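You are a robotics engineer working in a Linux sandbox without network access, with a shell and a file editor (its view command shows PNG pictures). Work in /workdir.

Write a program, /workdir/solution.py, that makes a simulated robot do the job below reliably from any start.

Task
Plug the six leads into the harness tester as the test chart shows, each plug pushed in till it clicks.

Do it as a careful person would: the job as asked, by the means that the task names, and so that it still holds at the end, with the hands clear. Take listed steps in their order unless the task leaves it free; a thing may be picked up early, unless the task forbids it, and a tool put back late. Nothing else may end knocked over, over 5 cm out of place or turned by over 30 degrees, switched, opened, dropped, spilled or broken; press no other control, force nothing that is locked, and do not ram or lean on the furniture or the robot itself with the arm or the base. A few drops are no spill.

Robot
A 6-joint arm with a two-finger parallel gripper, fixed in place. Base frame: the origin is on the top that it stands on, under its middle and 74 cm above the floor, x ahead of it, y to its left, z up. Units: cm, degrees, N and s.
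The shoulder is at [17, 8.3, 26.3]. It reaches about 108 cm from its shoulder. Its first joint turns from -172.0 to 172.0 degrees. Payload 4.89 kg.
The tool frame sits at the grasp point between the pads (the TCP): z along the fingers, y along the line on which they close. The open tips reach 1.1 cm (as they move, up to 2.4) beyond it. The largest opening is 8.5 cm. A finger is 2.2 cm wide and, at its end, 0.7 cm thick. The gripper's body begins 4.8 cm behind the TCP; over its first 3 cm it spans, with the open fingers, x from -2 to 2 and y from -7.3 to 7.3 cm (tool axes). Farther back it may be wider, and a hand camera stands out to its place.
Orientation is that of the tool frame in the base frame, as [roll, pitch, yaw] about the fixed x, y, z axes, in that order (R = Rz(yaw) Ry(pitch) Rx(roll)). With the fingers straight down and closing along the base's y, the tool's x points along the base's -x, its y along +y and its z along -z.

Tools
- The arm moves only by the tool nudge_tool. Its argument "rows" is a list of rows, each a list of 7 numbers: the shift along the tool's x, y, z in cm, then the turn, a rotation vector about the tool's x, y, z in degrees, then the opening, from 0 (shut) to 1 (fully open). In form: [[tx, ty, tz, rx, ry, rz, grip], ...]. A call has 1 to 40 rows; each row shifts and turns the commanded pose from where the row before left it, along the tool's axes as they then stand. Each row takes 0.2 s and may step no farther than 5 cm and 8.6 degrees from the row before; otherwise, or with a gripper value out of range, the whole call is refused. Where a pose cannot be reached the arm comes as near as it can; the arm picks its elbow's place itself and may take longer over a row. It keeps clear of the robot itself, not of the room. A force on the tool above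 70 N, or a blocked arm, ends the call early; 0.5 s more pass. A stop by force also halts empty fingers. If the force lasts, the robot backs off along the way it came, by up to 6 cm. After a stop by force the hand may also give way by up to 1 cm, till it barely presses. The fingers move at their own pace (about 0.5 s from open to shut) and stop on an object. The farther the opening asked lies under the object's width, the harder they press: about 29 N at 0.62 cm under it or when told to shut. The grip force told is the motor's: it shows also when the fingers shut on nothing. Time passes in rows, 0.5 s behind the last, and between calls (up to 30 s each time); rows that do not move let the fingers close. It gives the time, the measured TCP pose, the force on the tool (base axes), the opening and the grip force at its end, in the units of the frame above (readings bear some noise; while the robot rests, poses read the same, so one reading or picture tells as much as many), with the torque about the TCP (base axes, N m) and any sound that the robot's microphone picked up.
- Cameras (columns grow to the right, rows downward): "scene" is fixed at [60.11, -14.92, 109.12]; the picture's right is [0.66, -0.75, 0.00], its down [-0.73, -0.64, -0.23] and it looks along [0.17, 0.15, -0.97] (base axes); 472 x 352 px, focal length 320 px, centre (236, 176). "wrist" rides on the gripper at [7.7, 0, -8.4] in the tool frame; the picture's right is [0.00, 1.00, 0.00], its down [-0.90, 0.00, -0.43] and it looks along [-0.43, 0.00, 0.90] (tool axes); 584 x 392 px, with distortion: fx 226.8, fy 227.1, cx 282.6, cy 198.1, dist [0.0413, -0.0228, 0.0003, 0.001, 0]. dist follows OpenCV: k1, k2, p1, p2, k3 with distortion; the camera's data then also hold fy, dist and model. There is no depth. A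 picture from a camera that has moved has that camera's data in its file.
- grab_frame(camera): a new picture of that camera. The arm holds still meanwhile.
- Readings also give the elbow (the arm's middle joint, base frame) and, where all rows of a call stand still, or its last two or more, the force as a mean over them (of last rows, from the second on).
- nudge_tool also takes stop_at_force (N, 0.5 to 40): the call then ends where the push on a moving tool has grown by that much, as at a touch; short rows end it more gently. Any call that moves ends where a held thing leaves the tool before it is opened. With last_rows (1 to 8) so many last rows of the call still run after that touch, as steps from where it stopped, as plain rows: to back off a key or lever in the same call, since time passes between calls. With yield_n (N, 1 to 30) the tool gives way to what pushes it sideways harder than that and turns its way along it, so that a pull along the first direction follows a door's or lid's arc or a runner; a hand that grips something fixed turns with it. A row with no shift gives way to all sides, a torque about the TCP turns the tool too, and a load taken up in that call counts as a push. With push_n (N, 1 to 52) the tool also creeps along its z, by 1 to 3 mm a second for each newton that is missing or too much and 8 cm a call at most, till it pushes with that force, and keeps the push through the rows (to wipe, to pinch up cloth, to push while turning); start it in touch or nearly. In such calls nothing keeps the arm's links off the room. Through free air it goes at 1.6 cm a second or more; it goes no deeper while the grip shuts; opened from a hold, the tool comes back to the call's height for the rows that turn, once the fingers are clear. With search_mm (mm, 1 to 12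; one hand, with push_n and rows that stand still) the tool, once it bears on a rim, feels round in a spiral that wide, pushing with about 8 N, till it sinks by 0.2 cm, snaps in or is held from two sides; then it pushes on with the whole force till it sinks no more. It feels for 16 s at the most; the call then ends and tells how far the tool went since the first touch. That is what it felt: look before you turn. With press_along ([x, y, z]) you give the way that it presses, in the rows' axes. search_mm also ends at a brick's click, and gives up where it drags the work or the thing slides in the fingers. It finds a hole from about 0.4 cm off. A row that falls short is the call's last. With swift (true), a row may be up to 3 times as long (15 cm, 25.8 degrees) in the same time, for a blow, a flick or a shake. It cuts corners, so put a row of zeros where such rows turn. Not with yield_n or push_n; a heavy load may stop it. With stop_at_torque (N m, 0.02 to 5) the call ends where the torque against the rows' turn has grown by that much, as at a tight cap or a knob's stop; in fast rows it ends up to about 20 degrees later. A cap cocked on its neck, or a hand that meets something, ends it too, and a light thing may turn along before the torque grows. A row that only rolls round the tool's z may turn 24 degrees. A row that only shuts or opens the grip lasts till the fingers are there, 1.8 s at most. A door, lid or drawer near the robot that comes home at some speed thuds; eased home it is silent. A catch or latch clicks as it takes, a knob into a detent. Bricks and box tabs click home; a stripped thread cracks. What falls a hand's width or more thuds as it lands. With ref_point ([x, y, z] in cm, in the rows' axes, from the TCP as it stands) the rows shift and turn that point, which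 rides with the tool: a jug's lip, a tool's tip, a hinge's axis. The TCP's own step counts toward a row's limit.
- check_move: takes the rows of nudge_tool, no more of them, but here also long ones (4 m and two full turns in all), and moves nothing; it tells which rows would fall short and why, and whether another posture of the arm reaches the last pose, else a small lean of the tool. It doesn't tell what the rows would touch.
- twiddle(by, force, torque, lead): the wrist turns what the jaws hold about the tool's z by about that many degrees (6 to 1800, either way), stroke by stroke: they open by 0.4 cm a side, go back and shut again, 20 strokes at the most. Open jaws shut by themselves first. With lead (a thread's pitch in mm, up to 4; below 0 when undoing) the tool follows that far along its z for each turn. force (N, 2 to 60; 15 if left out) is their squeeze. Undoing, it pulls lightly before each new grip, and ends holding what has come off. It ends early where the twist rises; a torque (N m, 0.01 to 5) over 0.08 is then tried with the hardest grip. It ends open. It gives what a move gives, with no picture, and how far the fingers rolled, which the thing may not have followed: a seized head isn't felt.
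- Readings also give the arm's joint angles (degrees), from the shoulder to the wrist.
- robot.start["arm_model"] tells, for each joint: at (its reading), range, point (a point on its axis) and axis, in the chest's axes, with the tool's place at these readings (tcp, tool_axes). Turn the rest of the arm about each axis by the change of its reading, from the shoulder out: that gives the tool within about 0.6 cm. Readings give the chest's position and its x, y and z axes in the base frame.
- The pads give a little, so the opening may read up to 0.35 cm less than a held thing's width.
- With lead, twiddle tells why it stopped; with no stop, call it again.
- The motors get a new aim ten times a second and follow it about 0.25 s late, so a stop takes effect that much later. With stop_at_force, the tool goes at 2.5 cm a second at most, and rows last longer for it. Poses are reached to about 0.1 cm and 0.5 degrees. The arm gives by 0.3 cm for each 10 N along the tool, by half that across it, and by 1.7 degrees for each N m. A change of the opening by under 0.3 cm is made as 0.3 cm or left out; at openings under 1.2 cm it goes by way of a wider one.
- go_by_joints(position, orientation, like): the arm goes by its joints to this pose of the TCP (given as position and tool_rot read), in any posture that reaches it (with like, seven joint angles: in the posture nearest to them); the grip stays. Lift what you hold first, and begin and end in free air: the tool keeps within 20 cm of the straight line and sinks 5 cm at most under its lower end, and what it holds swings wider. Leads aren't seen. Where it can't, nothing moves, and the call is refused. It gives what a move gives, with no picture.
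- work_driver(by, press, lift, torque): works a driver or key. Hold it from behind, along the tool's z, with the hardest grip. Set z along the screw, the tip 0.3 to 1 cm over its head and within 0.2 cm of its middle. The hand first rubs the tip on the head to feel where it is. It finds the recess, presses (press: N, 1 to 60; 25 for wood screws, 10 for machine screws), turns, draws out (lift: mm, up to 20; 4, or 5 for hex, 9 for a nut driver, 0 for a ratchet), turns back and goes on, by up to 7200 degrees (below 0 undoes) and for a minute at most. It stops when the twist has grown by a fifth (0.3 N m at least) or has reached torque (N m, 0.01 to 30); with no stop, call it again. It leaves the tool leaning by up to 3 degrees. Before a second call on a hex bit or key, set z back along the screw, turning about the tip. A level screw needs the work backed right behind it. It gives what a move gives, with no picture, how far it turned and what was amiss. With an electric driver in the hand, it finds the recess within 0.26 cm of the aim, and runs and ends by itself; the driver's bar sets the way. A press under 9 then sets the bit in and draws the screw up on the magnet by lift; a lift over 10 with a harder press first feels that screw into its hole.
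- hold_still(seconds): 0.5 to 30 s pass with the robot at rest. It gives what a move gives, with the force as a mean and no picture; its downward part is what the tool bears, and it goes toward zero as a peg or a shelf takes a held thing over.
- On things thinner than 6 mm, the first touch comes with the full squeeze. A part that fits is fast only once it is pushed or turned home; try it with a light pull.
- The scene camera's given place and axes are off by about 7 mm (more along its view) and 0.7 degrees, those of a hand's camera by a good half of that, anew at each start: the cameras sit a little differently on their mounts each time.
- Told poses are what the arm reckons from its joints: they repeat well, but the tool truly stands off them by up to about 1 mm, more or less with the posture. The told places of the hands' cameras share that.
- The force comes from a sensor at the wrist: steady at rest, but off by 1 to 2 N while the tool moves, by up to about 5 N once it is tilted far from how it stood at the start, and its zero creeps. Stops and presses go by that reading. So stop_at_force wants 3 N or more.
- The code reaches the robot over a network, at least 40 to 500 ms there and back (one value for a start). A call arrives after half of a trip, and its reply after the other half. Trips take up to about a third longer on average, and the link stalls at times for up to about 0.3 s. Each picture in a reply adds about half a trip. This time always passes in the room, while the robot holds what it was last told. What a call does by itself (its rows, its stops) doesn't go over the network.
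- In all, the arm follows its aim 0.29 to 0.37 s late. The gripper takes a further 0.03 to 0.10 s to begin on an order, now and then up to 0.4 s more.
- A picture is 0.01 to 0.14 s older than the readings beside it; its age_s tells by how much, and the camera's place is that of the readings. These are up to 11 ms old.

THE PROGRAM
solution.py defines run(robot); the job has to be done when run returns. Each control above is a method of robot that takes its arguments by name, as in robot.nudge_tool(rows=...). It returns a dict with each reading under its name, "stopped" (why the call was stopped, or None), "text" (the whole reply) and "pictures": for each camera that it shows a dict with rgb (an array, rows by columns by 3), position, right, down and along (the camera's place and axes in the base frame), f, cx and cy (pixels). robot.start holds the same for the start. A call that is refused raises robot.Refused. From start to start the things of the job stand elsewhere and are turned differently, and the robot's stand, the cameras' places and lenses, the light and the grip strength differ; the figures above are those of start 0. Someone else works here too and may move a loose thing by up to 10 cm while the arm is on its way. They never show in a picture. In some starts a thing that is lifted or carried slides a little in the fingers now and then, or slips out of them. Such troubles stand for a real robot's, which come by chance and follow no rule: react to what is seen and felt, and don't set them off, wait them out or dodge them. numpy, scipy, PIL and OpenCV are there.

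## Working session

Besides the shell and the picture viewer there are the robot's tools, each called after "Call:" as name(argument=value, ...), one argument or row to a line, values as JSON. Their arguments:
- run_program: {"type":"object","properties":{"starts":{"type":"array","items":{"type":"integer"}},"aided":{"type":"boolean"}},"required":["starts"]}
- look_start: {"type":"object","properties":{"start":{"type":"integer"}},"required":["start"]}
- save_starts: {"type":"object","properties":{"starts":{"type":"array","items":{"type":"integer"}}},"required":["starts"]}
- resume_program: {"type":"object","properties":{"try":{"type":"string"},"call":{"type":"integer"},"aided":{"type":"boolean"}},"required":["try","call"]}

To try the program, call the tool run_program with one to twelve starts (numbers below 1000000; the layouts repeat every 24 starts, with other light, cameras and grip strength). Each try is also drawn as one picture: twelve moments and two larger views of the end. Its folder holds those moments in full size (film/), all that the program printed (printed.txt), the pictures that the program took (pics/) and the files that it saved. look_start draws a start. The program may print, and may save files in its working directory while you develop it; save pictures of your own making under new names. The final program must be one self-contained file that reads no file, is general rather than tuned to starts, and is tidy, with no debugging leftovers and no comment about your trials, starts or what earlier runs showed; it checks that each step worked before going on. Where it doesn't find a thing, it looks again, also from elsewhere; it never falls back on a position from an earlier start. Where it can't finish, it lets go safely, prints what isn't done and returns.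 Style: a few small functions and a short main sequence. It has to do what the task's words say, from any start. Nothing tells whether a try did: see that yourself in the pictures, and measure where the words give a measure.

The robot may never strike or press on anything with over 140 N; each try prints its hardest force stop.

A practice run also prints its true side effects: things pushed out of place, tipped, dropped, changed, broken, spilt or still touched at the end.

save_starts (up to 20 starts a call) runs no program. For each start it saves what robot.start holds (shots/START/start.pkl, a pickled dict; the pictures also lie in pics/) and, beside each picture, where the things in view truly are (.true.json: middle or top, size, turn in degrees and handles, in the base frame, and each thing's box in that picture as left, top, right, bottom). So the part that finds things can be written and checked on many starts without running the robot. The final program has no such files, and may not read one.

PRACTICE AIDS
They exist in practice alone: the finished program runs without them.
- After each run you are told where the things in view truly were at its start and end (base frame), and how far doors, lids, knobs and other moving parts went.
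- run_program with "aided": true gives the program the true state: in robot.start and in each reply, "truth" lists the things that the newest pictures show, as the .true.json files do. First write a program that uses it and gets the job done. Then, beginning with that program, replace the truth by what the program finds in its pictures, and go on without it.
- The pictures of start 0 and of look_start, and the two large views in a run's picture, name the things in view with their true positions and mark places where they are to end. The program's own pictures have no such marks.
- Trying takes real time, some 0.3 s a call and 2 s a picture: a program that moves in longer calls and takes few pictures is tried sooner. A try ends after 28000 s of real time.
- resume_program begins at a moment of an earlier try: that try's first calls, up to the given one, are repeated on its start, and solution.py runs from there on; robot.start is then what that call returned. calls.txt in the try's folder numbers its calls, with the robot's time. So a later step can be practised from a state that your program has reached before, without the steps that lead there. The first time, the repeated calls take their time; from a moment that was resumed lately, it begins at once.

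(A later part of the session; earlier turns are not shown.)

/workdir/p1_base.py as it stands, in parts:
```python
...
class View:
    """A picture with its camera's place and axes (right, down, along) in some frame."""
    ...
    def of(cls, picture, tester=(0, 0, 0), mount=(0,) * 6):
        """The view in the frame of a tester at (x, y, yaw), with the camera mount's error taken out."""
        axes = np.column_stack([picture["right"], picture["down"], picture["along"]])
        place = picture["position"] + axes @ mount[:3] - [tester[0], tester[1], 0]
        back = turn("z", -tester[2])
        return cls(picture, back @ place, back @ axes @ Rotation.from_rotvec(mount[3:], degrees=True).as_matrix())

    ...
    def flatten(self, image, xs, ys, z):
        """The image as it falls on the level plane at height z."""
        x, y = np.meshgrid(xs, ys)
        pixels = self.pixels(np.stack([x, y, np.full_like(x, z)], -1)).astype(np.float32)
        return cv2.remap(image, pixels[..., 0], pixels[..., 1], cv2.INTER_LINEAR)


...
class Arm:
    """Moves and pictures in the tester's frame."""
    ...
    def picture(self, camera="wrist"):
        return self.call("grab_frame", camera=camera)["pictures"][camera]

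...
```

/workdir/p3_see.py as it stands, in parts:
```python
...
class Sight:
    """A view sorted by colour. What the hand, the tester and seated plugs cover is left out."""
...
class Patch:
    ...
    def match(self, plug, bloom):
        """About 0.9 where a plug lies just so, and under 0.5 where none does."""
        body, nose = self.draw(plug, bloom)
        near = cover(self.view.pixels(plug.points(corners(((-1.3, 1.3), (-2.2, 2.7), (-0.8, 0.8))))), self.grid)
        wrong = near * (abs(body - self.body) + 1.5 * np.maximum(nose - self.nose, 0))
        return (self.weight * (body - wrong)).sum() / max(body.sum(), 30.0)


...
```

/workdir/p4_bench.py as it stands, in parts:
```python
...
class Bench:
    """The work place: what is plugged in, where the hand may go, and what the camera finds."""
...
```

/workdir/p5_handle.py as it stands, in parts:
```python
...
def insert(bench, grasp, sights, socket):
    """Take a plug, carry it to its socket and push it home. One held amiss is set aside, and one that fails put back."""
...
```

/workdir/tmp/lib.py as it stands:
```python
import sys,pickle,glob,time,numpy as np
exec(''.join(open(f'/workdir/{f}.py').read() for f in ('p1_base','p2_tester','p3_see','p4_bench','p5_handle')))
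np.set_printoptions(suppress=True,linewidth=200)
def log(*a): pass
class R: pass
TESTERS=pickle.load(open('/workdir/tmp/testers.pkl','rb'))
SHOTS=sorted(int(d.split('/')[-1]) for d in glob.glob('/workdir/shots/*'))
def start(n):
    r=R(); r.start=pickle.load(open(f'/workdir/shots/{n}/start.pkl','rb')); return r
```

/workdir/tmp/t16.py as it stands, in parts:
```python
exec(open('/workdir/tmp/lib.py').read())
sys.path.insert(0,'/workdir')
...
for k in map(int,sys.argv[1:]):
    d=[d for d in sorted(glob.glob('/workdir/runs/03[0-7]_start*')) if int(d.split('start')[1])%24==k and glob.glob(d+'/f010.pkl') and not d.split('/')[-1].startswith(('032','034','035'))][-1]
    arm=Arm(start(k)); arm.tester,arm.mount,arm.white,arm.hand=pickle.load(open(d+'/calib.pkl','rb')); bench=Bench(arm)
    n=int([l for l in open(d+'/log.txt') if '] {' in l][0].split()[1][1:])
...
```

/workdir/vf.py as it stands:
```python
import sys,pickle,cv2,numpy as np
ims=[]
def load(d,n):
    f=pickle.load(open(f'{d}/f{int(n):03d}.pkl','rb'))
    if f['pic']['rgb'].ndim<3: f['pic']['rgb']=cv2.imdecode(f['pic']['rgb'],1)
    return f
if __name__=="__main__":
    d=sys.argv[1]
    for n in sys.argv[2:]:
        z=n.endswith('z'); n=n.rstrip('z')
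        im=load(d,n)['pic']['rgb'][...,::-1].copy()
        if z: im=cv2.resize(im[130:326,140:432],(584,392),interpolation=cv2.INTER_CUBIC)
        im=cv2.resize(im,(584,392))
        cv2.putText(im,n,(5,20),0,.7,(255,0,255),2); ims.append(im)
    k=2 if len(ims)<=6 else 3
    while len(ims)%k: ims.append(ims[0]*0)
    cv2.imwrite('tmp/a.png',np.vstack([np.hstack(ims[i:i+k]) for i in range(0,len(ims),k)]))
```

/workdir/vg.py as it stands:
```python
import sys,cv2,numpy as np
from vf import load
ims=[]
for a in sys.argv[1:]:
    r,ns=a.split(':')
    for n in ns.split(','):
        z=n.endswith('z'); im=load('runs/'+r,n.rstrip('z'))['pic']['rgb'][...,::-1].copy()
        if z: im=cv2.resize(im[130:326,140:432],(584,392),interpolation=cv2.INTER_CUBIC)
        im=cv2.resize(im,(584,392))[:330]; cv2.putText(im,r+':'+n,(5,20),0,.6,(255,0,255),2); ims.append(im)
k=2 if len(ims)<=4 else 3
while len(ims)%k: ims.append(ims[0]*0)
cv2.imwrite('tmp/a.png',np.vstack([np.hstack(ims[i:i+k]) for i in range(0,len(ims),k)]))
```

```bash
cd /workdir && for s in 312 321 323 327; do echo "== $s"; grep -v 'socket\|aside\|push \|hold\| out \|grasp' runs/045_start$s/log.txt | cut -c1-230; done
```

```text
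== 312
[c27 f10 t40 w66] {'red': ([(8, -3, 28), (4, -6, 26)], 'black'), 'blue': ([(-31, -16, -8), (-26, -17, -9)],), 'yellow': ([(32, -10, -24), (26, -8, -24)],), 'white': ([(-19, -15, 15), (-13, -14, 15)],), 'orange': ([(-9, -5, -28), (
[c27 f10 t40 w66] ORDER ['red 0.0', 'black 1.2', 'yellow 0.0', 'white 0.3 drag(0.3 to [-18. -21.])', 'orange 0.6 drag(0.6 to [ -8. -21.])', 'blue 0.0']
[c41 f13 t77 w119] {'red': ([(8, -3, 28), (4, -6, 27)], 'black'), 'blue': ([(-31, -16, -9), (-26, -17, -9)],), 'yellow': ([(31, -10, -24), (26, -8, -25)],), 'white': ([(-13, -17, 9), (-19, -19, 10)],), 'orange': ([(-9, -5, -28), (
[c41 f13 t77 w119] ORDER ['red 0.0', 'black 1.2', 'yellow 0.0', 'white 0.2', 'orange 0.4 drag(0.4 to [ -8. -21.])', 'blue 0.0']
[c55 f16 t115 w167] {'red': ([(8, -3, 28), (4, -6, 27)],), 'blue': ([(-31, -16, -8), (-26, -17, -9)],), 'yellow': ([(32, -10, -24), (27, -8, -24)],), 'white': ([(-13, -17, 9), (-19, -20, 10)],), 'orange': ([(-3, -20, -12), (-8, -1
[c55 f16 t115 w167] ORDER ['red 0.0', 'black 0.0', 'yellow 0.0', 'white 0.2', 'orange 0.2 drag(0.2 to [ -3. -22.])', 'blue 0.0']
[c69 f19 t149 w207] {'red': ([(8, -3, 28), (4, -6, 27)], 'black'), 'blue': ([(-31, -16, -8), (-26, -17, -9)],), 'yellow': ([(32, -10, -25), (26, -8, -25)],), 'white': ([(-13, -17, 10), (-19, -20, 9)],), 'orange': ([(-8, -22, -12),
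[c69 f19 t149 w207] ORDER ['red 0.0', 'black 1.2', 'yellow 0.0', 'white 0.2', 'orange 0.0', 'blue 0.0']
[c69 f19 t149 w207] LEAD red
[c75 f22 t163 w225] plug red A1 [ 3.51 -5.98  0.8 ] [26.7  0.   0. ] 0.85 0.42 TRUE d[ 0.16 -0.12  0.  ] yaw 27 tilt 90 z [0.0, 1.6]
[c97 f27 t228 w273] plug red B2 [ -0.69 -12.12   0.8 ] [-24.9   0.    0. ] 0.84 0.34 TRUE d[ 0.02 -0.09  0.  ] yaw -25 tilt 90 z [0.0, 1.6]
[c116 f32 t268 w318] {'blue': ([(-31, -16, -9), (-26, -17, -10)],), 'yellow': ([(32, -10, -24), (26, -8, -24)],), 'white': ([(-15, -17, -4), (-13, -17, 10)],), 'orange': ([(-1, -25, -28), (-11, -21, -5)],), 'black': ([(22, -13, -1
[c116 f32 t268 w318] ORDER ['black 0.0', 'yellow 0.0', 'white 0.0', 'orange 0.0', 'blue 0.0']
[c116 f32 t268 w318] LEAD black
[c122 f35 t280 w332] plug black A6 [ 14.28 -10.25   0.8 ] [-10.8   0.    0. ] 0.82 0.08 
[c146 f37 t350 w380] tamp A6 ['snap'] p[-3.49 -4.9   5.94] a
[c159 f42 t366 w396] plug black B3 [ 22.95 -12.75   0.8 ] [-40.1   0.    0. ] 0.86 0.51 
[c165 f42 t378 w401] TROUBLE the black plug is not between the fingers
[c177 f47 t396 w419] plug black B3 [ 22.88 -12.07   0.8 ] [-68.8   0.    0. ] 0.81 0.1 
[c196 f52 t438 w456] {'blue': ([(-31, -16, -9), (-26, -17, -9)],), 'yellow': ([(31, -10, -24), (27, -8, -22)],), 'white': ([(-15, -17, -5), (-13, -17, 10)],), 'orange': ([(-1, -25, -28), (-11, -21, -4)],)}
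[c196 f52 t438 w456] ORDER ['yellow 0.0', 'white 0.0', 'orange 0.0', 'blue 0.0']
[c196 f52 t438 w456] LEAD yellow
[c202 f55 t451 w476] plug yellow A3 [26.84 -8.23  0.8 ] [-20.9   0.    0. ] 0.89 0.21 TRUE d[ 0.05 -0.06  0.  ] yaw -21 tilt 90 z [0.0, 1.6]
[c209 f56 t463 w483]   stopped: stopped in row 18: the held thing left the tool; the commanded pose is now the measured one
[c209 f56 t467 w483] caught p[ 25.84 -10.2   10.93] a[-20.7  -0.2  39.9] F[ 1.3 -1.7  0.9] T[0.09 0.08 0.11] w0.0 []
[c209 f56 t467 w483] failed the yellow plug slipped from the fingers
[c209 f56 t467 w483] TROUBLE the yellow plug slipped from the fingers
[c225 f63 t486 w497] plug yellow A3 [26.9  -7.49  0.8 ] [-31.   0.   0.] 0.89 0.01 TRUE d[-0.01 -0.09  0.  ] yaw -31 tilt 90 z [0.0, 1.6]
[c246 f68 t553 w540] plug yellow B4 [  9.05 -18.36   0.8 ] [-49.9   0.    0. ] 0.87 0.27 TRUE d[ 0.05 -0.04  0.  ] yaw -49 tilt 90 z [0.0, 1.6]
[c255 f69 t571 w555] regrip [-51.   0.   0.] 1.99
[c283 f71 t659 w637] tamp B4 [] p[16.07 -3.44  5.96] a
== 321
[c27 f10 t33 w67] {'red': ([(2, -14, 15), (7, -13, 15)], 'orange'), 'blue': ([(-29, -11, 9), (-35, -12, 9)],), 'yellow': ([(29, -11, -10), (35, -12, -10)],), 'white': ([(-15, -13, 27), (-20, -16, 27)],), 'orange': ([(2, -3, -1), (
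[c27 f10 t33 w67] ORDER ['orange 0.0', 'yellow 0.0', 'white 0.0', 'red 1.0 drag(0.9 to [  3. -19.])', 'blue 0.0', 'black 0.4 drag(0.4 to [ 18. -20.])']
[c41 f13 t64 w113] {'red': ([(2, -16, 7), (9, -20, 7)], 'orange', 'black'), 'blue': ([(-29, -11, 9), (-35, -12, 9)],), 'yellow': ([(29, -11, -10), (35, -12, -10)],), 'white': ([(-15, -13, 27), (-20, -16, 26)],), 'orange': ([(2, -3
[c41 f13 t64 w113] ORDER ['red 0.0', 'yellow 0.0', 'black 1.2', 'white 0.2 drag(0.2 to [-13. -19.])', 'orange 2.3 drag(1.1 to [ -0. -23.])', 'blue 0.0']
[c55 f16 t93 w158] {'red': ([(2, -16, 8), (9, -20, 7)], 'orange', 'black'), 'blue': ([(-35, -12, 9), (-29, -11, 8)],), 'yellow': ([(35, -12, -10), (29, -11, -10)],), 'white': ([(-14, -17, 19), (-19, -19, 20)],), 'orange': ([(2, -3
[c55 f16 t93 w158] ORDER ['red 0.0', 'yellow 0.0', 'black 1.2', 'white 0.2', 'orange 2.3 drag(1.1 to [ -0. -23.])', 'blue 0.0']
[c70 f19 t128 w200] {'red': ([(1, -19, 0), (9, -20, 5)], 'orange', 'black'), 'blue': ([(-29, -11, 9), (-35, -12, 9)],), 'yellow': ([(35, -12, -10), (29, -11, -10)],), 'white': ([(-14, -17, 15), (-19, -19, 17)],), 'orange': ([(3, -
[c70 f19 t128 w200] ORDER ['orange 0.0', 'red 0.0', 'yellow 0.0', 'black 2.0', 'white 0.1', 'blue 0.0']
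[c70 f19 t128 w200] LEAD orange
[c76 f22 t140 w216] plug orange B6 [  3.43 -17.85   0.8 ] [-19.5   0.    0. ] 0.85 0.93 TRUE d[ 0.11  0.04 -0.  ] yaw -19 tilt 89 z [0.0, 1.7]
[c80 f24 t145 w248] pull orange nose 0.58 0.29 ['red'] [  4.3 -15.4   2.6] [-19.   0.   0.] lift 0.3 by [6.6 3.9]
[c84 f24 t161 w252] pinch 1.39
[c93 f27 t179 w264] plug orange B6 [  9.05 -13.85   0.8 ] [-22.9   0.    0. ] 0.84 0.54 TRUE d[-0.    0.03 -0.  ] yaw -23 tilt 90 z [0.0, 1.6]
[c115 f29 t242 w312] tamp B6 ['snap'] p[24.3  -4.68  6.08] a
[c128 f34 t255 w328] plug orange A5 [ -3.1  -16.32   1.05] [ 67.4   0.  -11.9] 0.85 0.11 TRUE d[0.08 0.11 0.05] yaw 68 tilt 77 z [-0.2, 2.4]
[c149 f36 t302 w370] tamp A5 ['snap'] p[-7.71 -4.68  5.92] a
[c162 f41 t316 w386] {'red': ([(1, -19, 3), (9, -20, 2)], 'black'), 'blue': ([(-29, -11, 8), (-35, -11, 9)],), 'yellow': ([(29, -11, -9), (35, -12, -11)],), 'white': ([(-14, -17, 15), (-19, -19, 17)],), 'black': ([(18, -18, -8), (
[c162 f41 t316 w386] ORDER ['red 0.0', 'yellow 0.0', 'black 1.2', 'white 0.1', 'blue 0.0']
[c162 f41 t316 w386] LEAD red
[c168 f44 t325 w393] plug red A1 [  1.24 -18.79   0.8 ] [3. 0. 0.] 0.84 0.18 TRUE d[ 0.02  0.07 -0.  ] yaw 3 tilt 90 z [0.0, 1.6]
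[c189 f49 t379 w441] plug red B2 [  6.97 -15.57   0.8 ] [-71.   0.   0.] 0.85 0.46 TRUE d[-0.    0.15 -0.  ] yaw -71 tilt 90 z [0.0, 1.6]
[c198 f50 t394 w451] regrip [-69.   0.   0.] 1.97
[c220 f55 t448 w530] {'blue': ([(-29, -11, 8), (-35, -12, 9)],), 'yellow': ([(29, -11, -10), (35, -12, -10)],), 'white': ([(-12, -16, 4), (-20, -19, 15)],), 'black': ([(11, -21, -133)], 'red')}
[c220 f55 t448 w530] ORDER ['yellow 0.0', 'white 0.0', 'blue 0.0', 'black 0.0']
[c220 f55 t448 w530] LEAD yellow
[c226 f58 t458 w538] plug yellow A3 [ 29.37 -10.98   0.8 ] [-10.   0.   0.] 0.91 0.51 TRUE d[-0.08  0.06 -0.  ] yaw -9 tilt 90 z [0.0, 1.6]
[c233 f59 t469 w542] TROUBLE the yellow plug is not in its place between the fingers
[c249 f66 t489 w558] plug yellow A3 [ 29.3  -10.93   0.8 ] [-8.5  0.   0. ] 0.9 None TRUE d[-0.01  0.01 -0.  ] yaw -8 tilt 90 z [0.0, 1.6]
[c253 f68 t494 w568] pull yellow  1.39 0.58 [] [ 27.7 -18.5   2.7] [-42.   0.  25.] lift 4.0 by [-10.3  -6.5]
[c257 f68 t505 w571] pinch 0.27
[c267 f71 t527 w594] plug yellow A3 [ 15.14 -16.97   0.8 ] [32.1  0.   0. ] 0.89 0.48 TRUE d[ 0.04  0.05 -0.  ] yaw 32 tilt 90 z [0.0, 1.6]
== 323
[c27 f10 t36 w75] {'red': ([(5, -5, -8), (11, -6, -8)],), 'blue': ([(-37, -6, -8), (-31, -7, -7)],), 'yellow': ([(27, -15, -37), (33, -18, -33)],), 'white': ([(-18, -9, 3), (-23, -9, 3)],), 'orange': ([(-5, -7, 3), (-10, -7, 4)],)
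[c27 f10 t36 w75] ORDER ['orange 0.0', 'white 0.0', 'red 0.3 drag(0.3 to [  4. -21.])', 'blue 0.0', 'yellow 0.0', 'black 0.1']
[c41 f13 t72 w122] {'red': ([(4, -17, -2), (10, -17, -5)],), 'blue': ([(-31, -7, -8), (-37, -6, -8)],), 'yellow': ([(27, -15, -37), (33, -18, -33)],), 'white': ([(-18, -9, 3), (-23, -9, 4)],), 'orange': ([(-5, -7, 4), (-10, -7, 4)
[c41 f13 t72 w122] ORDER ['orange 0.0', 'white 0.0', 'red 0.3 drag(0.3 to [  3. -21.])', 'blue 0.0', 'yellow 0.0', 'black 0.1']
[c55 f16 t103 w164] {'red': ([(3, -18, -1), (10, -19, -4)],), 'blue': ([(-31, -7, -8), (-37, -6, -8)],), 'yellow': ([(27, -15, -37), (33, -18, -33)],), 'white': ([(-18, -9, 3), (-24, -9, 3)],), 'orange': ([(-5, -7, 4), (-10, -7, 2
[c55 f16 t103 w164] ORDER ['orange 0.0', 'white 0.0', 'red 0.2', 'blue 0.0', 'yellow 0.0', 'black 0.1']
[c55 f16 t103 w164] LEAD orange
[c61 f19 t115 w181] plug orange B6 [-4.82 -6.85  0.8 ] [3.5 0.  0. ] 0.85 0.09 TRUE d[ 0.12 -0.11 -0.  ] yaw 4 tilt 90 z [0.0, 1.6]
[c81 f21 t178 w224] tamp B6 [] p[24.38 -4.81  6.08] a
[c90 f24 t190 w233] plug orange A5 [ -3.19 -12.09   0.8 ] [40.7  0.   0. ] 0.83 0.25 TRUE d[ 0.07 -0.07  0.1 ] yaw 41 tilt 87 z [0.0, 1.8]
[c108 f29 t226 w268] {'red': ([(5, -17, -6), (10, -18, -5)],), 'blue': ([(-31, -7, -8), (-37, -6, -8)],), 'yellow': ([(27, -15, -37), (33, -18, -34)],), 'white': ([(-18, -9, 3), (-23, -9, 3)],), 'black': ([(20, -15, 28), (14, -17,
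[c108 f29 t226 w268] ORDER ['red 0.0', 'yellow 0.0', 'white 0.2 drag(0.2 to [-17. -17.])', 'blue 0.0', 'black 0.0']
[c122 f32 t256 w288] {'red': ([(5, -18, -8), (10, -18, -4)],), 'blue': ([(-37, -6, -8), (-31, -7, -8)],), 'yellow': ([(27, -15, -37), (33, -18, -34)],), 'white': ([(-18, -15, 2), (-23, -16, 3)],), 'black': ([(20, -15, 29), (14, -1
[c122 f32 t256 w288] ORDER ['red 0.0', 'yellow 0.0', 'white 0.2', 'blue 0.0', 'black 0.0']
[c122 f32 t256 w288] LEAD red
[c128 f35 t266 w298] plug red A1 [  5.13 -17.53   0.8 ] [-6.8  0.   0. ] 0.84 0.28 TRUE d[-0.05 -0.12 -0.  ] yaw -7 tilt 90 z [0.0, 1.6]
[c149 f40 t325 w347] plug red B2 [  1.45 -19.23   0.8 ] [-84.4   0.    0. ] 0.83 0.08 TRUE d[-0.07 -0.03 -0.  ] yaw -85 tilt 90 z [0.0, 1.6]
[c168 f45 t364 w382] {'blue': ([(-31, -7, -7), (-37, -6, -8)],), 'yellow': ([(27, -15, -38), (33, -18, -33)],), 'white': ([(-18, -15, 2), (-23, -16, 3)],), 'black': ([(20, -15, 28), (14, -17, 27)], 'yellow')}
[c168 f45 t364 w382] ORDER ['yellow 0.0', 'white 0.0', 'blue 0.0', 'black 0.0']
[c168 f45 t364 w382] LEAD yellow
[c174 f48 t375 w392] plug yellow A3 [ 27.17 -15.08   0.8 ] [-37.8   0.    0. ] 0.88 0.02 TRUE d[ 0.02 -0.05 -0.  ] yaw -38 tilt 91 z [0.0, 1.6]
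[c201 f56 t444 w469] plug yellow B4 [ 12.37 -29.65   0.8 ] [-93.   0.   0.] 0.69 0.59 TRUE d[0.04 0.01 0.1 ] yaw -93 tilt 90 z [0.0, 1.8]
[c220 f61 t494 w513] {'blue': ([(-37, -6, -8), (-31, -7, -8)],), 'white': ([(-18, -15, 2), (-23, -16, 3)],), 'black': ([(-7, -7, 33), (-8, -8, 80)], 'orange', 'yellow', 'red')}
[c220 f61 t494 w513] ORDER ['black 0.0', 'white 0.0', 'blue 0.0']
[c220 f61 t494 w513] LEAD black
== 327
[c27 f10 t37 w66] {'red': ([(10, -6, 9), (4, -7, 8)],), 'blue': ([(-31, -12, -28), (-36, -9, -28)],), 'yellow': ([(34, -7, -12), (29, -6, -7)],), 'white': ([(-18, -8, -12), (-23, -6, -13)],), 'orange': ([(-5, -6, -5), (-11, -5, -5
[c27 f10 t37 w66] ORDER ['red 0.0', 'black 0.0', 'yellow 1.2', 'white 0.2 drag(0.2 to [-19. -15.])', 'orange 0.3 drag(0.3 to [ -6. -20.])', 'blue 0.0']
[c41 f13 t70 w120] {'red': ([(4, -7, 8), (10, -6, 9)],), 'blue': ([(-31, -12, -28), (-36, -9, -28)],), 'yellow': ([(29, -6, -6), (34, -7, -12)],), 'white': ([(-18, -15, -8), (-24, -12, -6)],), 'orange': ([(-5, -6, -5), (-11, -6, -
[c41 f13 t70 w120] ORDER ['red 0.0', 'black 0.0', 'yellow 1.2', 'white 0.2 drag(0.2 to [-19. -16.])', 'orange 0.3 drag(0.3 to [ -6. -20.])', 'blue 0.0']
[c55 f16 t101 w166] {'red': ([(4, -7, 7), (10, -6, 9)],), 'blue': ([(-31, -12, -28), (-36, -9, -28)],), 'yellow': ([(29, -6, -5), (34, -7, -12)],), 'white': ([(-24, -13, -6), (-18, -16, -7)],), 'orange': ([(-5, -6, -6), (-10, -5, 
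[c55 f16 t101 w166] ORDER ['red 0.0', 'black 0.0', 'yellow 1.2', 'white 0.0', 'orange 0.3 drag(0.3 to [ -6. -20.])', 'blue 0.0']
[c69 f19 t135 w210] {'red': ([(4, -7, 8), (10, -6, 9)],), 'blue': ([(-36, -9, -28), (-31, -12, -28)],), 'yellow': ([(34, -7, -11), (29, -6, -7)],), 'white': ([(-18, -16, -7), (-24, -13, -6)],), 'orange': ([(-5, -17, -3), (-11, -16
[c69 f19 t135 w210] ORDER ['black 0.0', 'yellow 1.2', 'white 0.0', 'orange 0.2', 'red 0.6 drag(0.3 to [  8. -23.])', 'blue 0.0']
[c83 f22 t171 w241] {'red': ([(12, -18, -3), (8, -18, 29)],), 'blue': ([(-31, -12, -28), (-36, -9, -28)],), 'yellow': ([(34, -7, -12), (29, -6, -7)],), 'white': ([(-18, -16, -8), (-24, -13, -6)],), 'orange': ([(-5, -17, -3), (-11,
[c83 f22 t171 w241] ORDER ['red 0.0', 'black 0.0', 'yellow 1.2', 'white 0.0', 'orange 1.2', 'blue 0.0']
[c83 f22 t171 w241] LEAD red
[c89 f25 t184 w255] plug red A1 [  7.75 -18.28   0.8 ] [28.2  0.   0. ] 0.84 0.55 TRUE d[-0.08 -0.03  0.  ] yaw 28 tilt 90 z [0.0, 1.6]
[c111 f30 t247 w298] plug red B2 [  3.34 -16.64   0.8 ] [-70.7   0.    0. ] 0.85 0.16 TRUE d[0.02 0.04 0.  ] yaw 109 tilt 90 z [0.0, 1.7]
[c129 f35 t286 w339] {'blue': ([(-31, -12, -28), (-36, -9, -28)],), 'yellow': ([(29, -6, -7), (34, -7, -12)],), 'white': ([(-18, -16, -7), (-24, -13, -6)],), 'orange': ([(-5, -17, -3), (-11, -16, -1)],), 'black': ([(15, -8, 35), (
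[c129 f35 t286 w339] ORDER ['black 0.0', 'yellow 1.2', 'white 0.0', 'orange 0.2', 'blue 0.0']
[c129 f35 t286 w339] LEAD black
[c135 f38 t298 w354] plug black A6 [15.42 -7.91  0.8 ] [35.1  0.   0. ] 0.8 0.47 
[c157 f43 t357 w404] plug black B3 [19.9  -2.54  0.8 ] [-8.5  0.   0. ] 0.82 2.57 
[c161 f45 t363 w420] pull black  1.61 0.35 ['yellow'] [ 14.5 -15.1   2.5] [132.   0.   5.] lift 0.7 by [-12.5 -15.8]
[c165 f45 t382 w426] pinch 0.24
[c167 f45 t394 w439] pull stopped p[  2.74 -29.69   3.52] a[131.1  -0.    4.9] F[-0.2  2.5  0.4] T[ 0.04  0.07 -0.05] w0.24 []
[c177 f48 t411 w453] plug black B3 [  8.39 -14.09   0.8 ] [-1.2  0.   0. ] 0.76 0.69 
[c186 f49 t426 w461] regrip [-2.  0.  0.] 1.9
[c200 f54 t456 w501] {'blue': ([(-31, -12, -28), (-36, -9, -28)],), 'yellow': ([(18, -7, -40), (24, -17, -53)],), 'white': ([(-18, -16, -8), (-24, -13, -6)],), 'orange': ([(-5, -17, -2), (-11, -16, -1)],)}
[c200 f54 t456 w501] ORDER ['yellow 0.0', 'white 0.0', 'orange 0.2', 'blue 0.0']
[c200 f54 t456 w502] LEAD yellow
```

```bash
cd /workdir && python vg.py 045_start323:44,54,60 045_start321:9,12,40,47,54 045_start327:21
```

```text
(no output)
```

View /workdir/tmp/a.png

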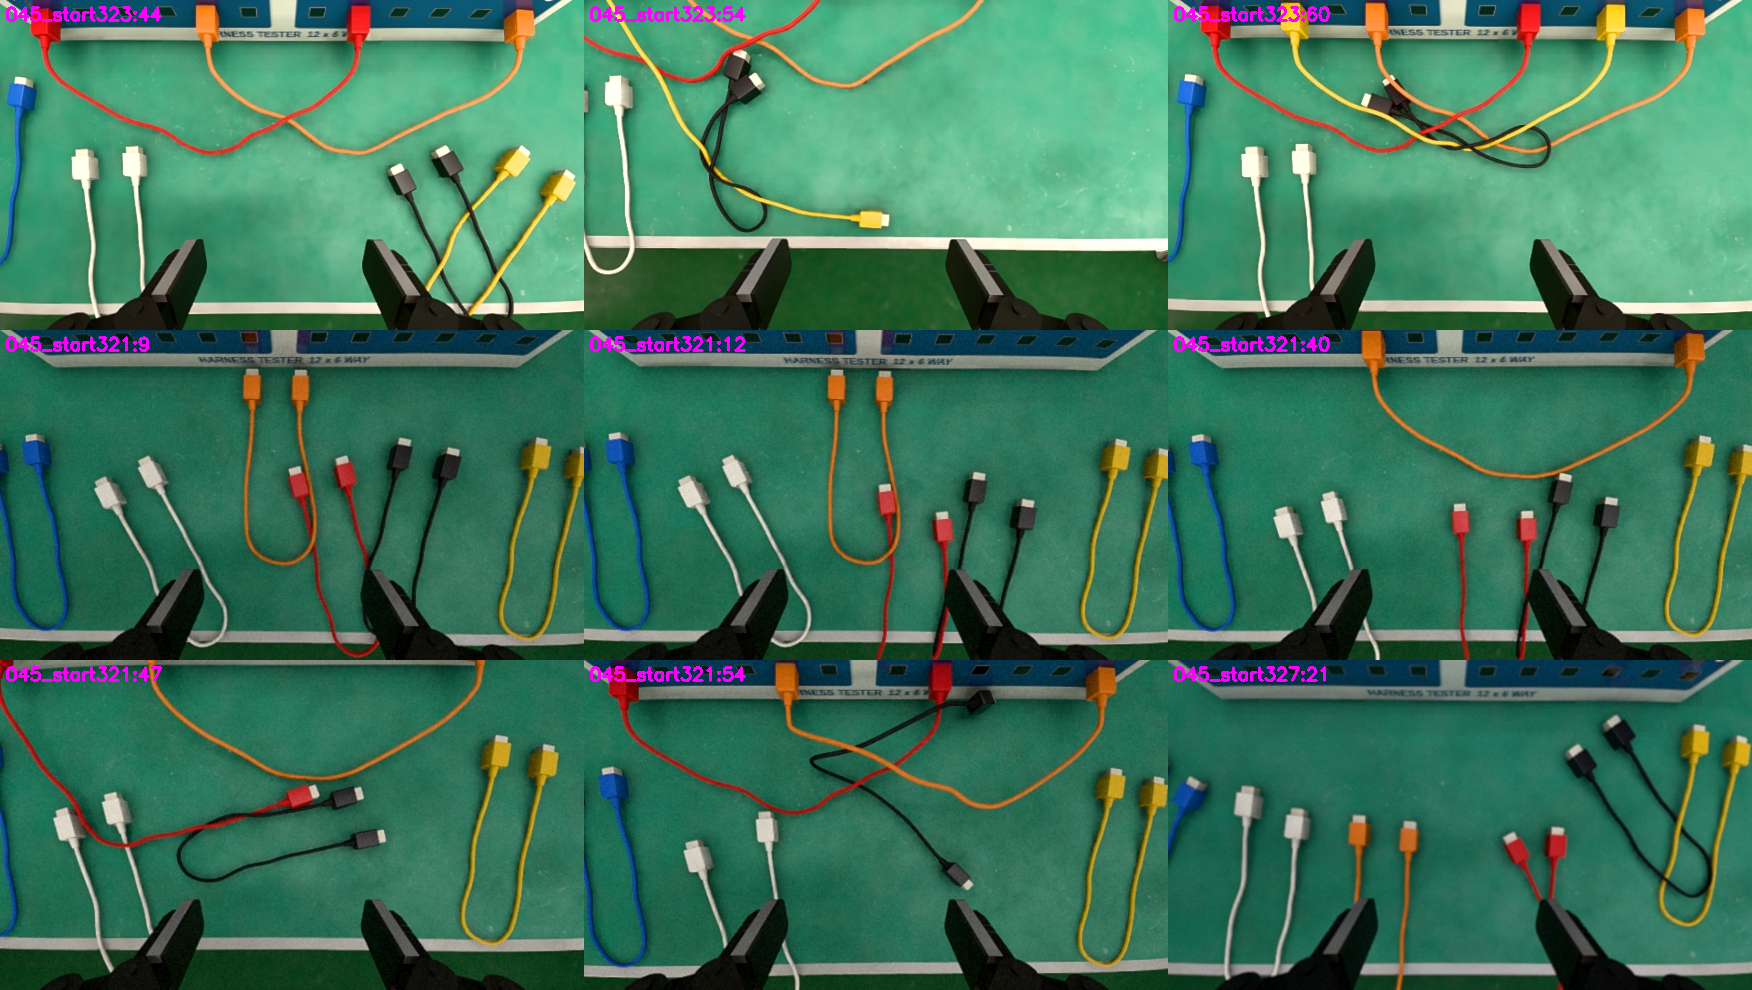

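```bash
cd /workdir && cat > tmp/t17.py <<'EOF'
exec(open('/workdir/tmp/lib.py').read())
sys.path.insert(0,'/workdir')
from vf import load
ims=[]
for k in map(int,sys.argv[1:]):
    d=[d for d in sorted(glob.glob('/workdir/runs/03[0-7]_start*')+glob.glob('/workdir/runs/045_start*')) if int(d.split('start')[1])%24==k and glob.glob(d+'/f010.pkl') and not d.split('/')[-1].startswith(('032','034','035'))][-1]
    arm=Arm(start(k)); arm.tester,arm.mount,arm.white,arm.hand=pickle.load(open(d+'/calib.pkl','rb')); bench=Bench(arm)
    n=int([l for l in open(d+'/log.txt') if '] {' in l][0].split()[1][1:])
    sights=[Sight(View.of(load(d,str(i))['pic'],arm.tester,arm.mount),arm.white,arm.hand) for i in (n-2,n-1,n)]
    xs,ys=np.arange(-28,42,0.12),np.arange(0,-36,-0.12)
    X,Y=np.meshgrid(xs,ys)
    w=np.array([s.view.flatten(np.float32(~arm.hand),xs,ys,0.3)/np.hypot(np.hypot(X-s.view.place[0],Y-s.view.place[1]),20) for s in sights]).argmax(0)
    rgb=np.choose(w[...,None],[s.view.flatten(s.view.picture['rgb'],xs,ys,0.3) for s in sights]).copy()
    cv2.putText(rgb,str(k),(5,25),0,.8,(255,0,255),2)
    ims.append(rgb)
while len(ims)%3: ims.append(ims[0]*0)
cv2.imwrite('/workdir/tmp/a.png',np.vstack([np.hstack(ims[i:i+3]) for i in range(0,len(ims),3)])[...,::-1])
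EOF
python tmp/t17.py 0 2 4 5 8 9 10 11 12 13 15 16
```

```text
(no output)
```

View /workdir/tmp/a.png

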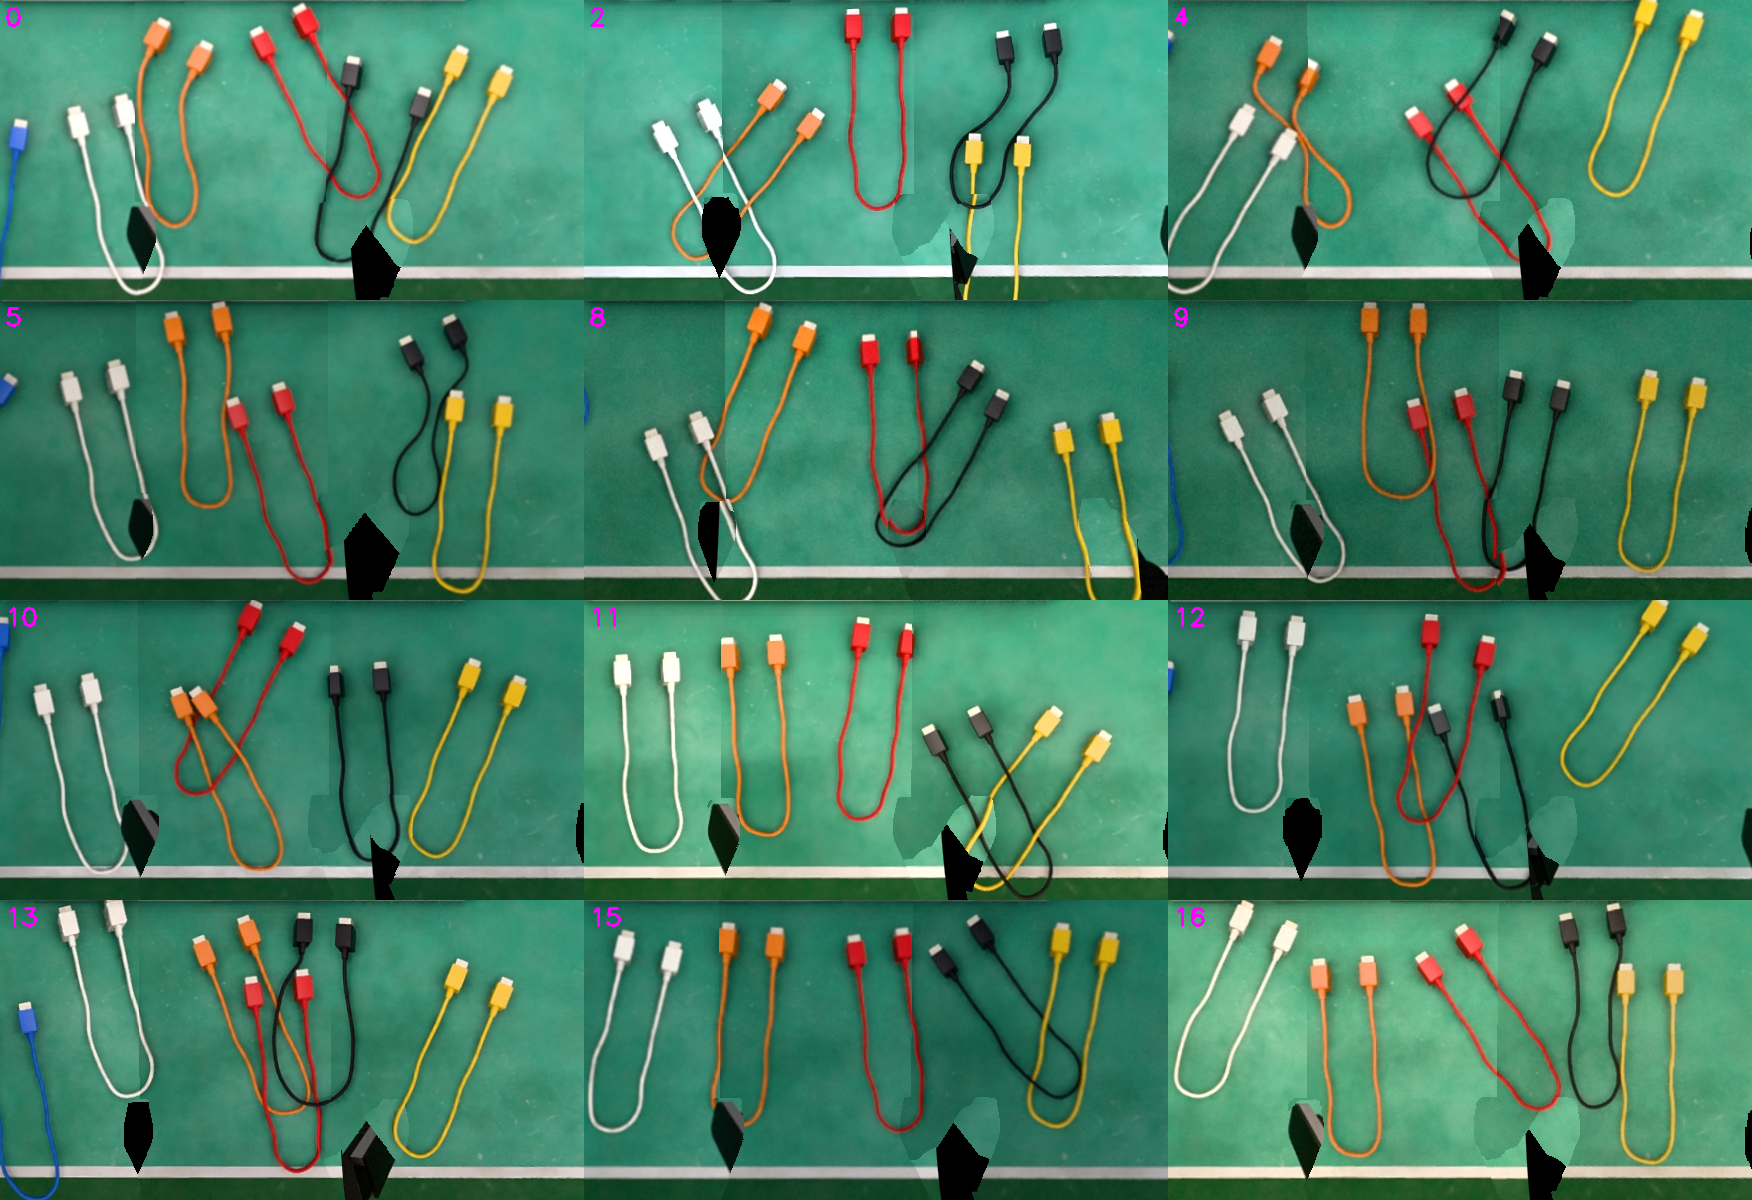

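```bash
cd /workdir && cat > tab.py <<'EOF'
import sys,glob,re,collections
rows=collections.defaultdict(list)
for r in sys.argv[1:]:
    for d in sorted(glob.glob(f'runs/{r}_start*')):
        try: L=open(d+'/log.txt').read().split('\n')
        except: continue
        seq=[];t=0
        for l in L:
            m=re.match(r'\[c\d+ f\d+ t(\d+) w\d+\] (.*)',l)
            if not m: continue
            t=int(m[1]); s=m[2]
            if s.startswith('LEAD'): seq.append([{'black':'K'}.get(s.split()[1],s.split()[1][0].upper()),0])
            if s.startswith('plug ') and seq: seq[-1][1]+=1
        end='ok' if 'SEATED 12' in L[-2] else 'CAP' if 'CAPPED' in L[-2] else 'fail' if 'SEATED' in L[-2] else '-'
        n=int(d.split('start')[1]); rows[n%24].append(f"{r}/{n} "+''.join(a+(str(b) if b!=2 else '') for a,b in seq)+f" {t} {end}")
for k in sorted(rows): print(k,' | '.join(rows[k]))
EOF
python tab.py 030 031 033 036 037 045
```

```text
Traceback (most recent call last):
  File "/workdir/tab.py", line 14, in <module>
    end='ok' if 'SEATED 12' in L[-2] else 'CAP' if 'CAPPED' in L[-2] else 'fail' if 'SEATED' in L[-2] else '-'
                               ~^^^^
IndexError: list index out of range
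```

```bash
cd /workdir && sed -i "s/L=open(d+'\/log.txt').read().split('\\\\n')/L=['']+open(d+'\/log.txt').read().split('\\\\n')/" tab.py && python tab.py 030 031 033 036 037 045
```

```text
0 030/0 ROK3YWB 902 ok | 037/72 ORK5O3Y8WB 1758 ok | 045/312 RK3Y3 667 -
1 030/1 R3O9K13WBYK5 1660 ok | 033/25 RO8K3R1YWB 1245 ok | 036/49 R3O7K9YWB 1479 ok
2 030/2 RKO3WB3Y 1000 ok | 033/26 RKO3WBY 850 ok | 036/50 RKO4W4BY 1007 ok
3 030/3 RO3K3YWB 947 ok | 037/75 RO3KYWB 846 ok
4 030/4 RKOY3W3B3 1014 ok | 037/76 RKOY3WB 936 ok
5 030/5 R3OK3WBY 866 ok | 033/29 RO3Y6KW4B 1060 ok | 036/53 R4O3R6K3WBY 1371 ok
6 030/6 ROK13YW3BK8K4 1462 ok | 033/30 OKWRBY 814 ok | 036/54 OKWR3BY 782 ok
7 030/7 ORWBYK 823 ok | 037/79 ORWBYK 878 ok
8 030/8 ORK12YWB3K3R0R0 1699 CAP | 033/32 R9OB4YW5K8 2000 CAP | 036/56 R3OY3KW3B3 941 ok | 045/320 OY3WR4B3K3 1124 ok
9 030/9 OR3KY4WB 920 ok | 037/81 OR5YK8WB3K8BK 2498 CAP | 045/321 O3RY3 540 -
10 030/10 RKW5O3BR8YR7 1556 ok | 033/34 RKYW4OB3R8R3 1799 ok | 036/58 RKYW3OB 795 ok | 045/322 RO3W0 592 -
11 030/11 OWR3BYK4 949 ok | 037/83 OWRBYK5Y8YK3 1935 ok | 045/323 ORYK0 494 -
12 031/12 ORK4WBY3 951 ok | 033/36 ORK3O1WBY3 1058 ok | 036/60 O3RK3WBY3 936 ok
13 031/13 KRO3WBY 876 ok | 037/85 KR4O7R1W6R8BYR8 2500 CAP | 045/325 OKR0 416 -
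14 031/14 RKOYWB 810 ok | 033/38 RKOYWB 793 ok | 036/62 RKOYWB3 796 ok
15 031/15 RO7RKW5KBY4O0 1999 CAP | 033/39 ROK10O1WBY3K5 1546 ok | 036/63 ROK5YW3B 1174 ok | 045/327 RK3Y0 456 -
16 031/16 RKO3W4BY3 942 ok | 037/88 RKO13K6WBY3O5O4O1 2494 CAP | 045/328 RKWOBY 1108 -
17 031/17 ROY3K8W3BK8K8 1987 fail | 033/41 RO8YK8W3B 1659 ok | 036/65 ROY3KW3B 880 ok | 045/329 W4ORBY3K 1277 -
18 031/18 O3WR3BYK 986 ok | 033/42 OW3RBYK4 949 ok | 036/66 O4WRKBY 793 ok
19 031/19 OR3KY3W3B3 1019 ok | 037/91  0 - | 045/331 Y5O0 761 -
20 031/20 RKOYWB 826 ok | 037/92 RKOY5WB 983 ok
21 031/21 OWRBY3K3 1063 ok | 037/93  0 - | 045/333 YWORBK0 944 -
22 031/22 ROYKW4B 871 ok | 037/94 ROYKW3B 920 ok
23 031/23 ORKWBY3O13K0 2000 CAP | 033/47 ORKWBY7O 1388 ok | 036/71 ORKWBY5 1026 ok | 045/335 RY3K4WO3B 1107 ok
```

```bash
cd /workdir && cat > so.sh <<'EOF'
#!/bin/bash
# order + unusual lines
for r in "$@"; do echo "== $r"; grep -v 'socket\|aside\|push \|hold\| out \|grasp\|] {\|LEAD\|regrip\|pinch 0.[23]\|tamp' runs/$r/log.txt | sed 's/ TRUE.*//; s/ T\[.*//; s/\[c[0-9]* f\([0-9]*\) t[0-9]* w[0-9]*\]/f\1/; s/TROUBLE the /!/; s/TROUBLE /!/; s/ 0\.0\x27/\x27/g; s/\x27//g; s/  */ /g; s/\.\([] ]\)/\1/g; s/ 0\.8 \]/]/; s/ 0 0 *\]/]/; s/plug //' | cut -c1-${W:-130}; done
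EOF
chmod +x so.sh; ./so.sh 045_start331 045_start329 045_start322 045_start335
```

```text
== 045_start331
f11 ORDER [orange, yellow, white, red 0.3 drag(0.3 to [ 6 -19]), blue 1.2, black 0.3 drag(0.3 to [ 20 -19])]
f14 ORDER [orange, yellow, white, red 0.3 drag(0.3 to [ 6 -19]), blue 1.2, black 0.2 drag(0.2 to [ 21 -19])]
f17 ORDER [yellow, white, red 0.3 drag(0.3 to [ 6 -19]), black, orange 0.3 drag(0.3 to [ -1 -23]), blue 1.2]
f20 ORDER [yellow, white, red 0.2 drag(0.2 to [ 5 -21]), black, orange 0.3 drag(0.3 to [ -1 -23]), blue 1.2]
f23 ORDER [yellow, white, red 0.1, black, orange 0.3 drag(0.3 to [ -1 -23]), blue 1.2]
f26 ORDER [yellow, white, red 0.1, black, orange 0.5, blue 1.2]
f29 yellow A3 [30.42 -8.89] [19.5] 0.89 0.11
f31 failed the did not enter A3
f31 lay down [30.4 -8.9 0.8] [20] 0
f31 !did not enter A3
f38 yellow A3 [ 24.6 -10.66] [43.7] 0.87 0.22
f44 yellow B4 [ 17.04 -21.2 1.62] [-92.9 0 -0.9] 0.9 0.58
f46 failed the did not enter B4
f46 lay down [ 19 -21.3 1.6] [-93 0 -1] 0
f46 !did not enter B4
f53 yellow B4 [ 17.99 -21.01 1.12] [-87.2 -0 -3.7] 0.9 0.53
f55 pull yellow nose 0.19 0.18 [] [ 19 -21 2.9] [-87 -0 -4] lift 0.3 by [ 2.2 -4.2]
f55 pinch 2.23
f59 yellow B4 [ 18 -24.94] [-107.5] 0.84 0.43
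f65 ORDER [orange, white, red 0.6, blue 1.2, black 0.8 drag(0.8 to [ 15 -22])]
f68 ORDER [orange, white, red 0.6, blue 1.2, black]
== 045_start329
f10 ORDER [red, yellow, black, white 0.3 drag(0.3 to [-12 -20]), orange 0.3 drag(0.3 to [ -2 -21]), blue]
f13 ORDER [red, yellow, black, white 0.4, orange 0.3 drag(0.3 to [ -2 -21]), blue]
f16 ORDER [red, yellow, black, white 0.4, orange 0.2 drag(0.2 to [ -3 -20]), blue]
f19 ORDER [white, orange, red 0.3 drag(0.3 to [ 11 -20]), blue, yellow, black 0.6 drag(0.6 to [ 20 -18])]
f22 ORDER [white, orange, red 0.2, blue, yellow, black 0.6 drag(0.6 to [ 20 -18])]
f25 ORDER [white, orange, red 0.2, blue, yellow, black]
f28 white B5 [-12.97 -16.64] [5.3] 0.92 0.59
f33 white A4 [-10.83 -21.36 1.02] [90.4 -0 -9.6] 0.94 0.52
f34 !another lead is between the fingers with the white plug
f39 white A4 [-10.66 -21.46 1.06] [90.2 -0 -9.9] 0.94 0.54
f41 pull white nose -0.13 0.11 [orange] [-11.1 -21.6 3.1] [104 0 12] lift 0.3 by [-2 -4.1]
f41 pinch 1.92
f44 white A4 [ -9.51 -23.41] [104.6] 0.89 0.46
f49 ORDER [orange, red 0.2, blue, yellow, black]
f52 orange B6 [ -3.38 -17.63] [12.4] 0.84 0.2
f59 orange A5 [ -1.9 -16.64] [59.5] 0.81 0.13
f64 ORDER [red, blue, yellow, black]
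f67 red A1 [ 5.87 -18.75] [20.9] 0.82 0.44
f73 red B2 [ -2.7 -19.77] [-75.8] 0.82 0.1
f78 ORDER [blue, yellow, black]
f81 blue B1 [-30.76 -4.32] [4.1] 0.89 0.07
f87 blue A2 [-18.43 -15.81] [69.8] 0.89 0.01
f92 ORDER [yellow, black]
f95 yellow A3 [ 24.27 -24.12] [-8.8] 0.88 0.25
f100 yellow B4 [ 15.36 -26.44] [-110.6] 0.8 0.86
f102 pull yellow nose 0.41 0.4 [] [ 16.2 -26.8 2.6] [69] lift 0.3 by [4.7 1.1]
f102 pinch 1.89
f105 yellow B4 [ 13.75 -24.1] [-105] 0.85 0.92
f110 ORDER [black]
f117 black A6 [ 8.32 -15.76] [115.6] 0.78 0.61 
f119 pull black nose 0.64 0.1 [] [ 7.5 -16.1 2.8] [116 0 22] lift 0.3 by [-3.6 3 ]
f119 pinch 1.59
f119 pull stopped p[ 4 -13.13 3.12] a[95.4 0.2 21.6] F[ 0.3 -1.6 1.5]
f131 black A6 [ 6.57 -14.07] [101.4] 0.71 1.08 
f134 failed the did not enter A6
f134 lay down [ 7.1 -13.9 1.4] [ 98 -28 0] 0
f134 !did not enter A6
== 045_start322
f10 ORDER [red, black, yellow, white 0.3 drag(0.3 to [-16 -17]), blue 0.2 drag(0.2 to [-34 -11]), orange 2.2 drag(0.9 to [ -1 -24]
f13 ORDER [red, black, yellow, white 0.3 drag(0.3 to [-16 -17]), blue, orange 2.2 drag(0.9 to [ -1 -24])]
f16 ORDER [red, black, yellow, white 0.2 drag(0.2 to [-17 -17]), blue, orange 2.2 drag(0.9 to [ -1 -24])]
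f19 ORDER [red, black, yellow, white 0.1, blue, orange 2.3 drag(1.1 to [ -1 -24])]
f22 ORDER [red, orange 1.4, yellow, white 0.1, blue, black 0.2 drag(0.2 to [ 18 -18])]
f25 ORDER [red, orange 1.4, yellow, black 0.5, white 0.1, blue]
f28 red A1 [ 1.65 -3.18] [-17.7] 0.85 0.18
f33 red B2 [ 1.21 -8.95] [-48.6] 0.85 0.18
f38 ORDER [orange, white, blue, yellow, black 0.2 drag(0.2 to [ 19 -18])]
f41 ORDER [orange, white, blue, yellow, black 0.3]
f44 orange B6 [ 0.54 -4.12 1.23] [ 15.5 0 -18.2] 0.85 0.14
f51 orange A5 [-12.67 -14.06 1.1 ] [102.4 -18.5 -6.6] 0.84 0.85
f53 pull orange 1.84 0.53 [] [ 7 -15.2 2.5] [74 0 5] lift 0.7 by [ 9.5 -8.2]
f56 orange A5 [ -1.11 -12.74] [67.9] 0.77 0.31
f61 ORDER [white, blue, yellow, black]
== 045_start335
f10 ORDER [red, yellow, black, white 0.3 drag(0.3 to [-22 -19]), orange 0.6 drag(0.6 to [ -4 -23]), blue]
f13 ORDER [red, yellow, black, white 0.1, orange 0.6 drag(0.6 to [ -4 -23]), blue]
f16 ORDER [red, yellow, black, white, orange, blue]
f19 red A1 [ 3.94 -5.35] [-18.7] 0.84 0.31
f24 red B2 [ 0.97 -11.81] [-64.1] 0.85 0.12
f29 ORDER [yellow, black, white, orange, blue]
f32 yellow A3 [25.91 -6.34] [1] 0.9 0.32
f37 yellow B4 [ 18 -15.14 1.15] [-83.9 0 -10.7] 0.9 0.63
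f39 pull yellow nose 0.06 0.05 [black] [ 18.5 -15.1 3.1] [-84 0 11] lift 0.3 by [6 0.6]
f39 pinch 1.93
f42 yellow B4 [ 18.52 -14.03 1.14] [-88.6 0 -12.1] 0.9 0.67
f47 ORDER [black, white, orange, blue]
f50 black A6 [ 14.03 -13.04] [8.7] 0.68 0.86
f52 pull black 0.88 0.1 [black] [ 14.6 -16.3 2.5] [13 0 5] lift 4.0 by [ 0.8 -4.9]
f52 pinch 0.64
f52 !black lead was not gripped alone
f59 black A6 [ 14.04 -13.05] [10] 0.68 0.9
f61 pull black 0.82 0.09 [black] [ 15.3 -19.3 2.5] [10 0 5] lift 0.7 by [ 0.9 -4.9]
f64 black A6 [ 14.74 -17.64] [9.3] 0.75 0.19
f69 black B3 [ 15.23 -13.2] [-58.1] 0.84 0.0
f74 ORDER [white, orange, blue]
f77 white B5 [-17.3 -16.44] [6.7] 0.91 0.09
f82 white A4 [ -9.86 -21.83 0.98] [87.2 -0 -7.9] 0.94 0.36
f87 ORDER [orange, blue]
f90 orange B6 [ -3.56 -19.51] [-15.4] 0.75 1.65
f92 pull orange nose 0.74 0.34 [orange] [ -2.3 -17.2 2.6] [-29] lift 0.3 by [4.6 0.7]
f92 pinch 1.4
f95 orange B6 [ 0.42 -19.3] [-25.4] 0.76 0.38
f100 orange A5 [ -4.58 -16.86] [62.1] 0.83 0.11
f105 ORDER [blue]
f108 blue B1 [-25.85 -20.92] [-28.8] 0.88 0.31
f113 blue A2 [-20.38 -19.03] [82.4] 0.87 0.01
f129 SEATED 12 []
```

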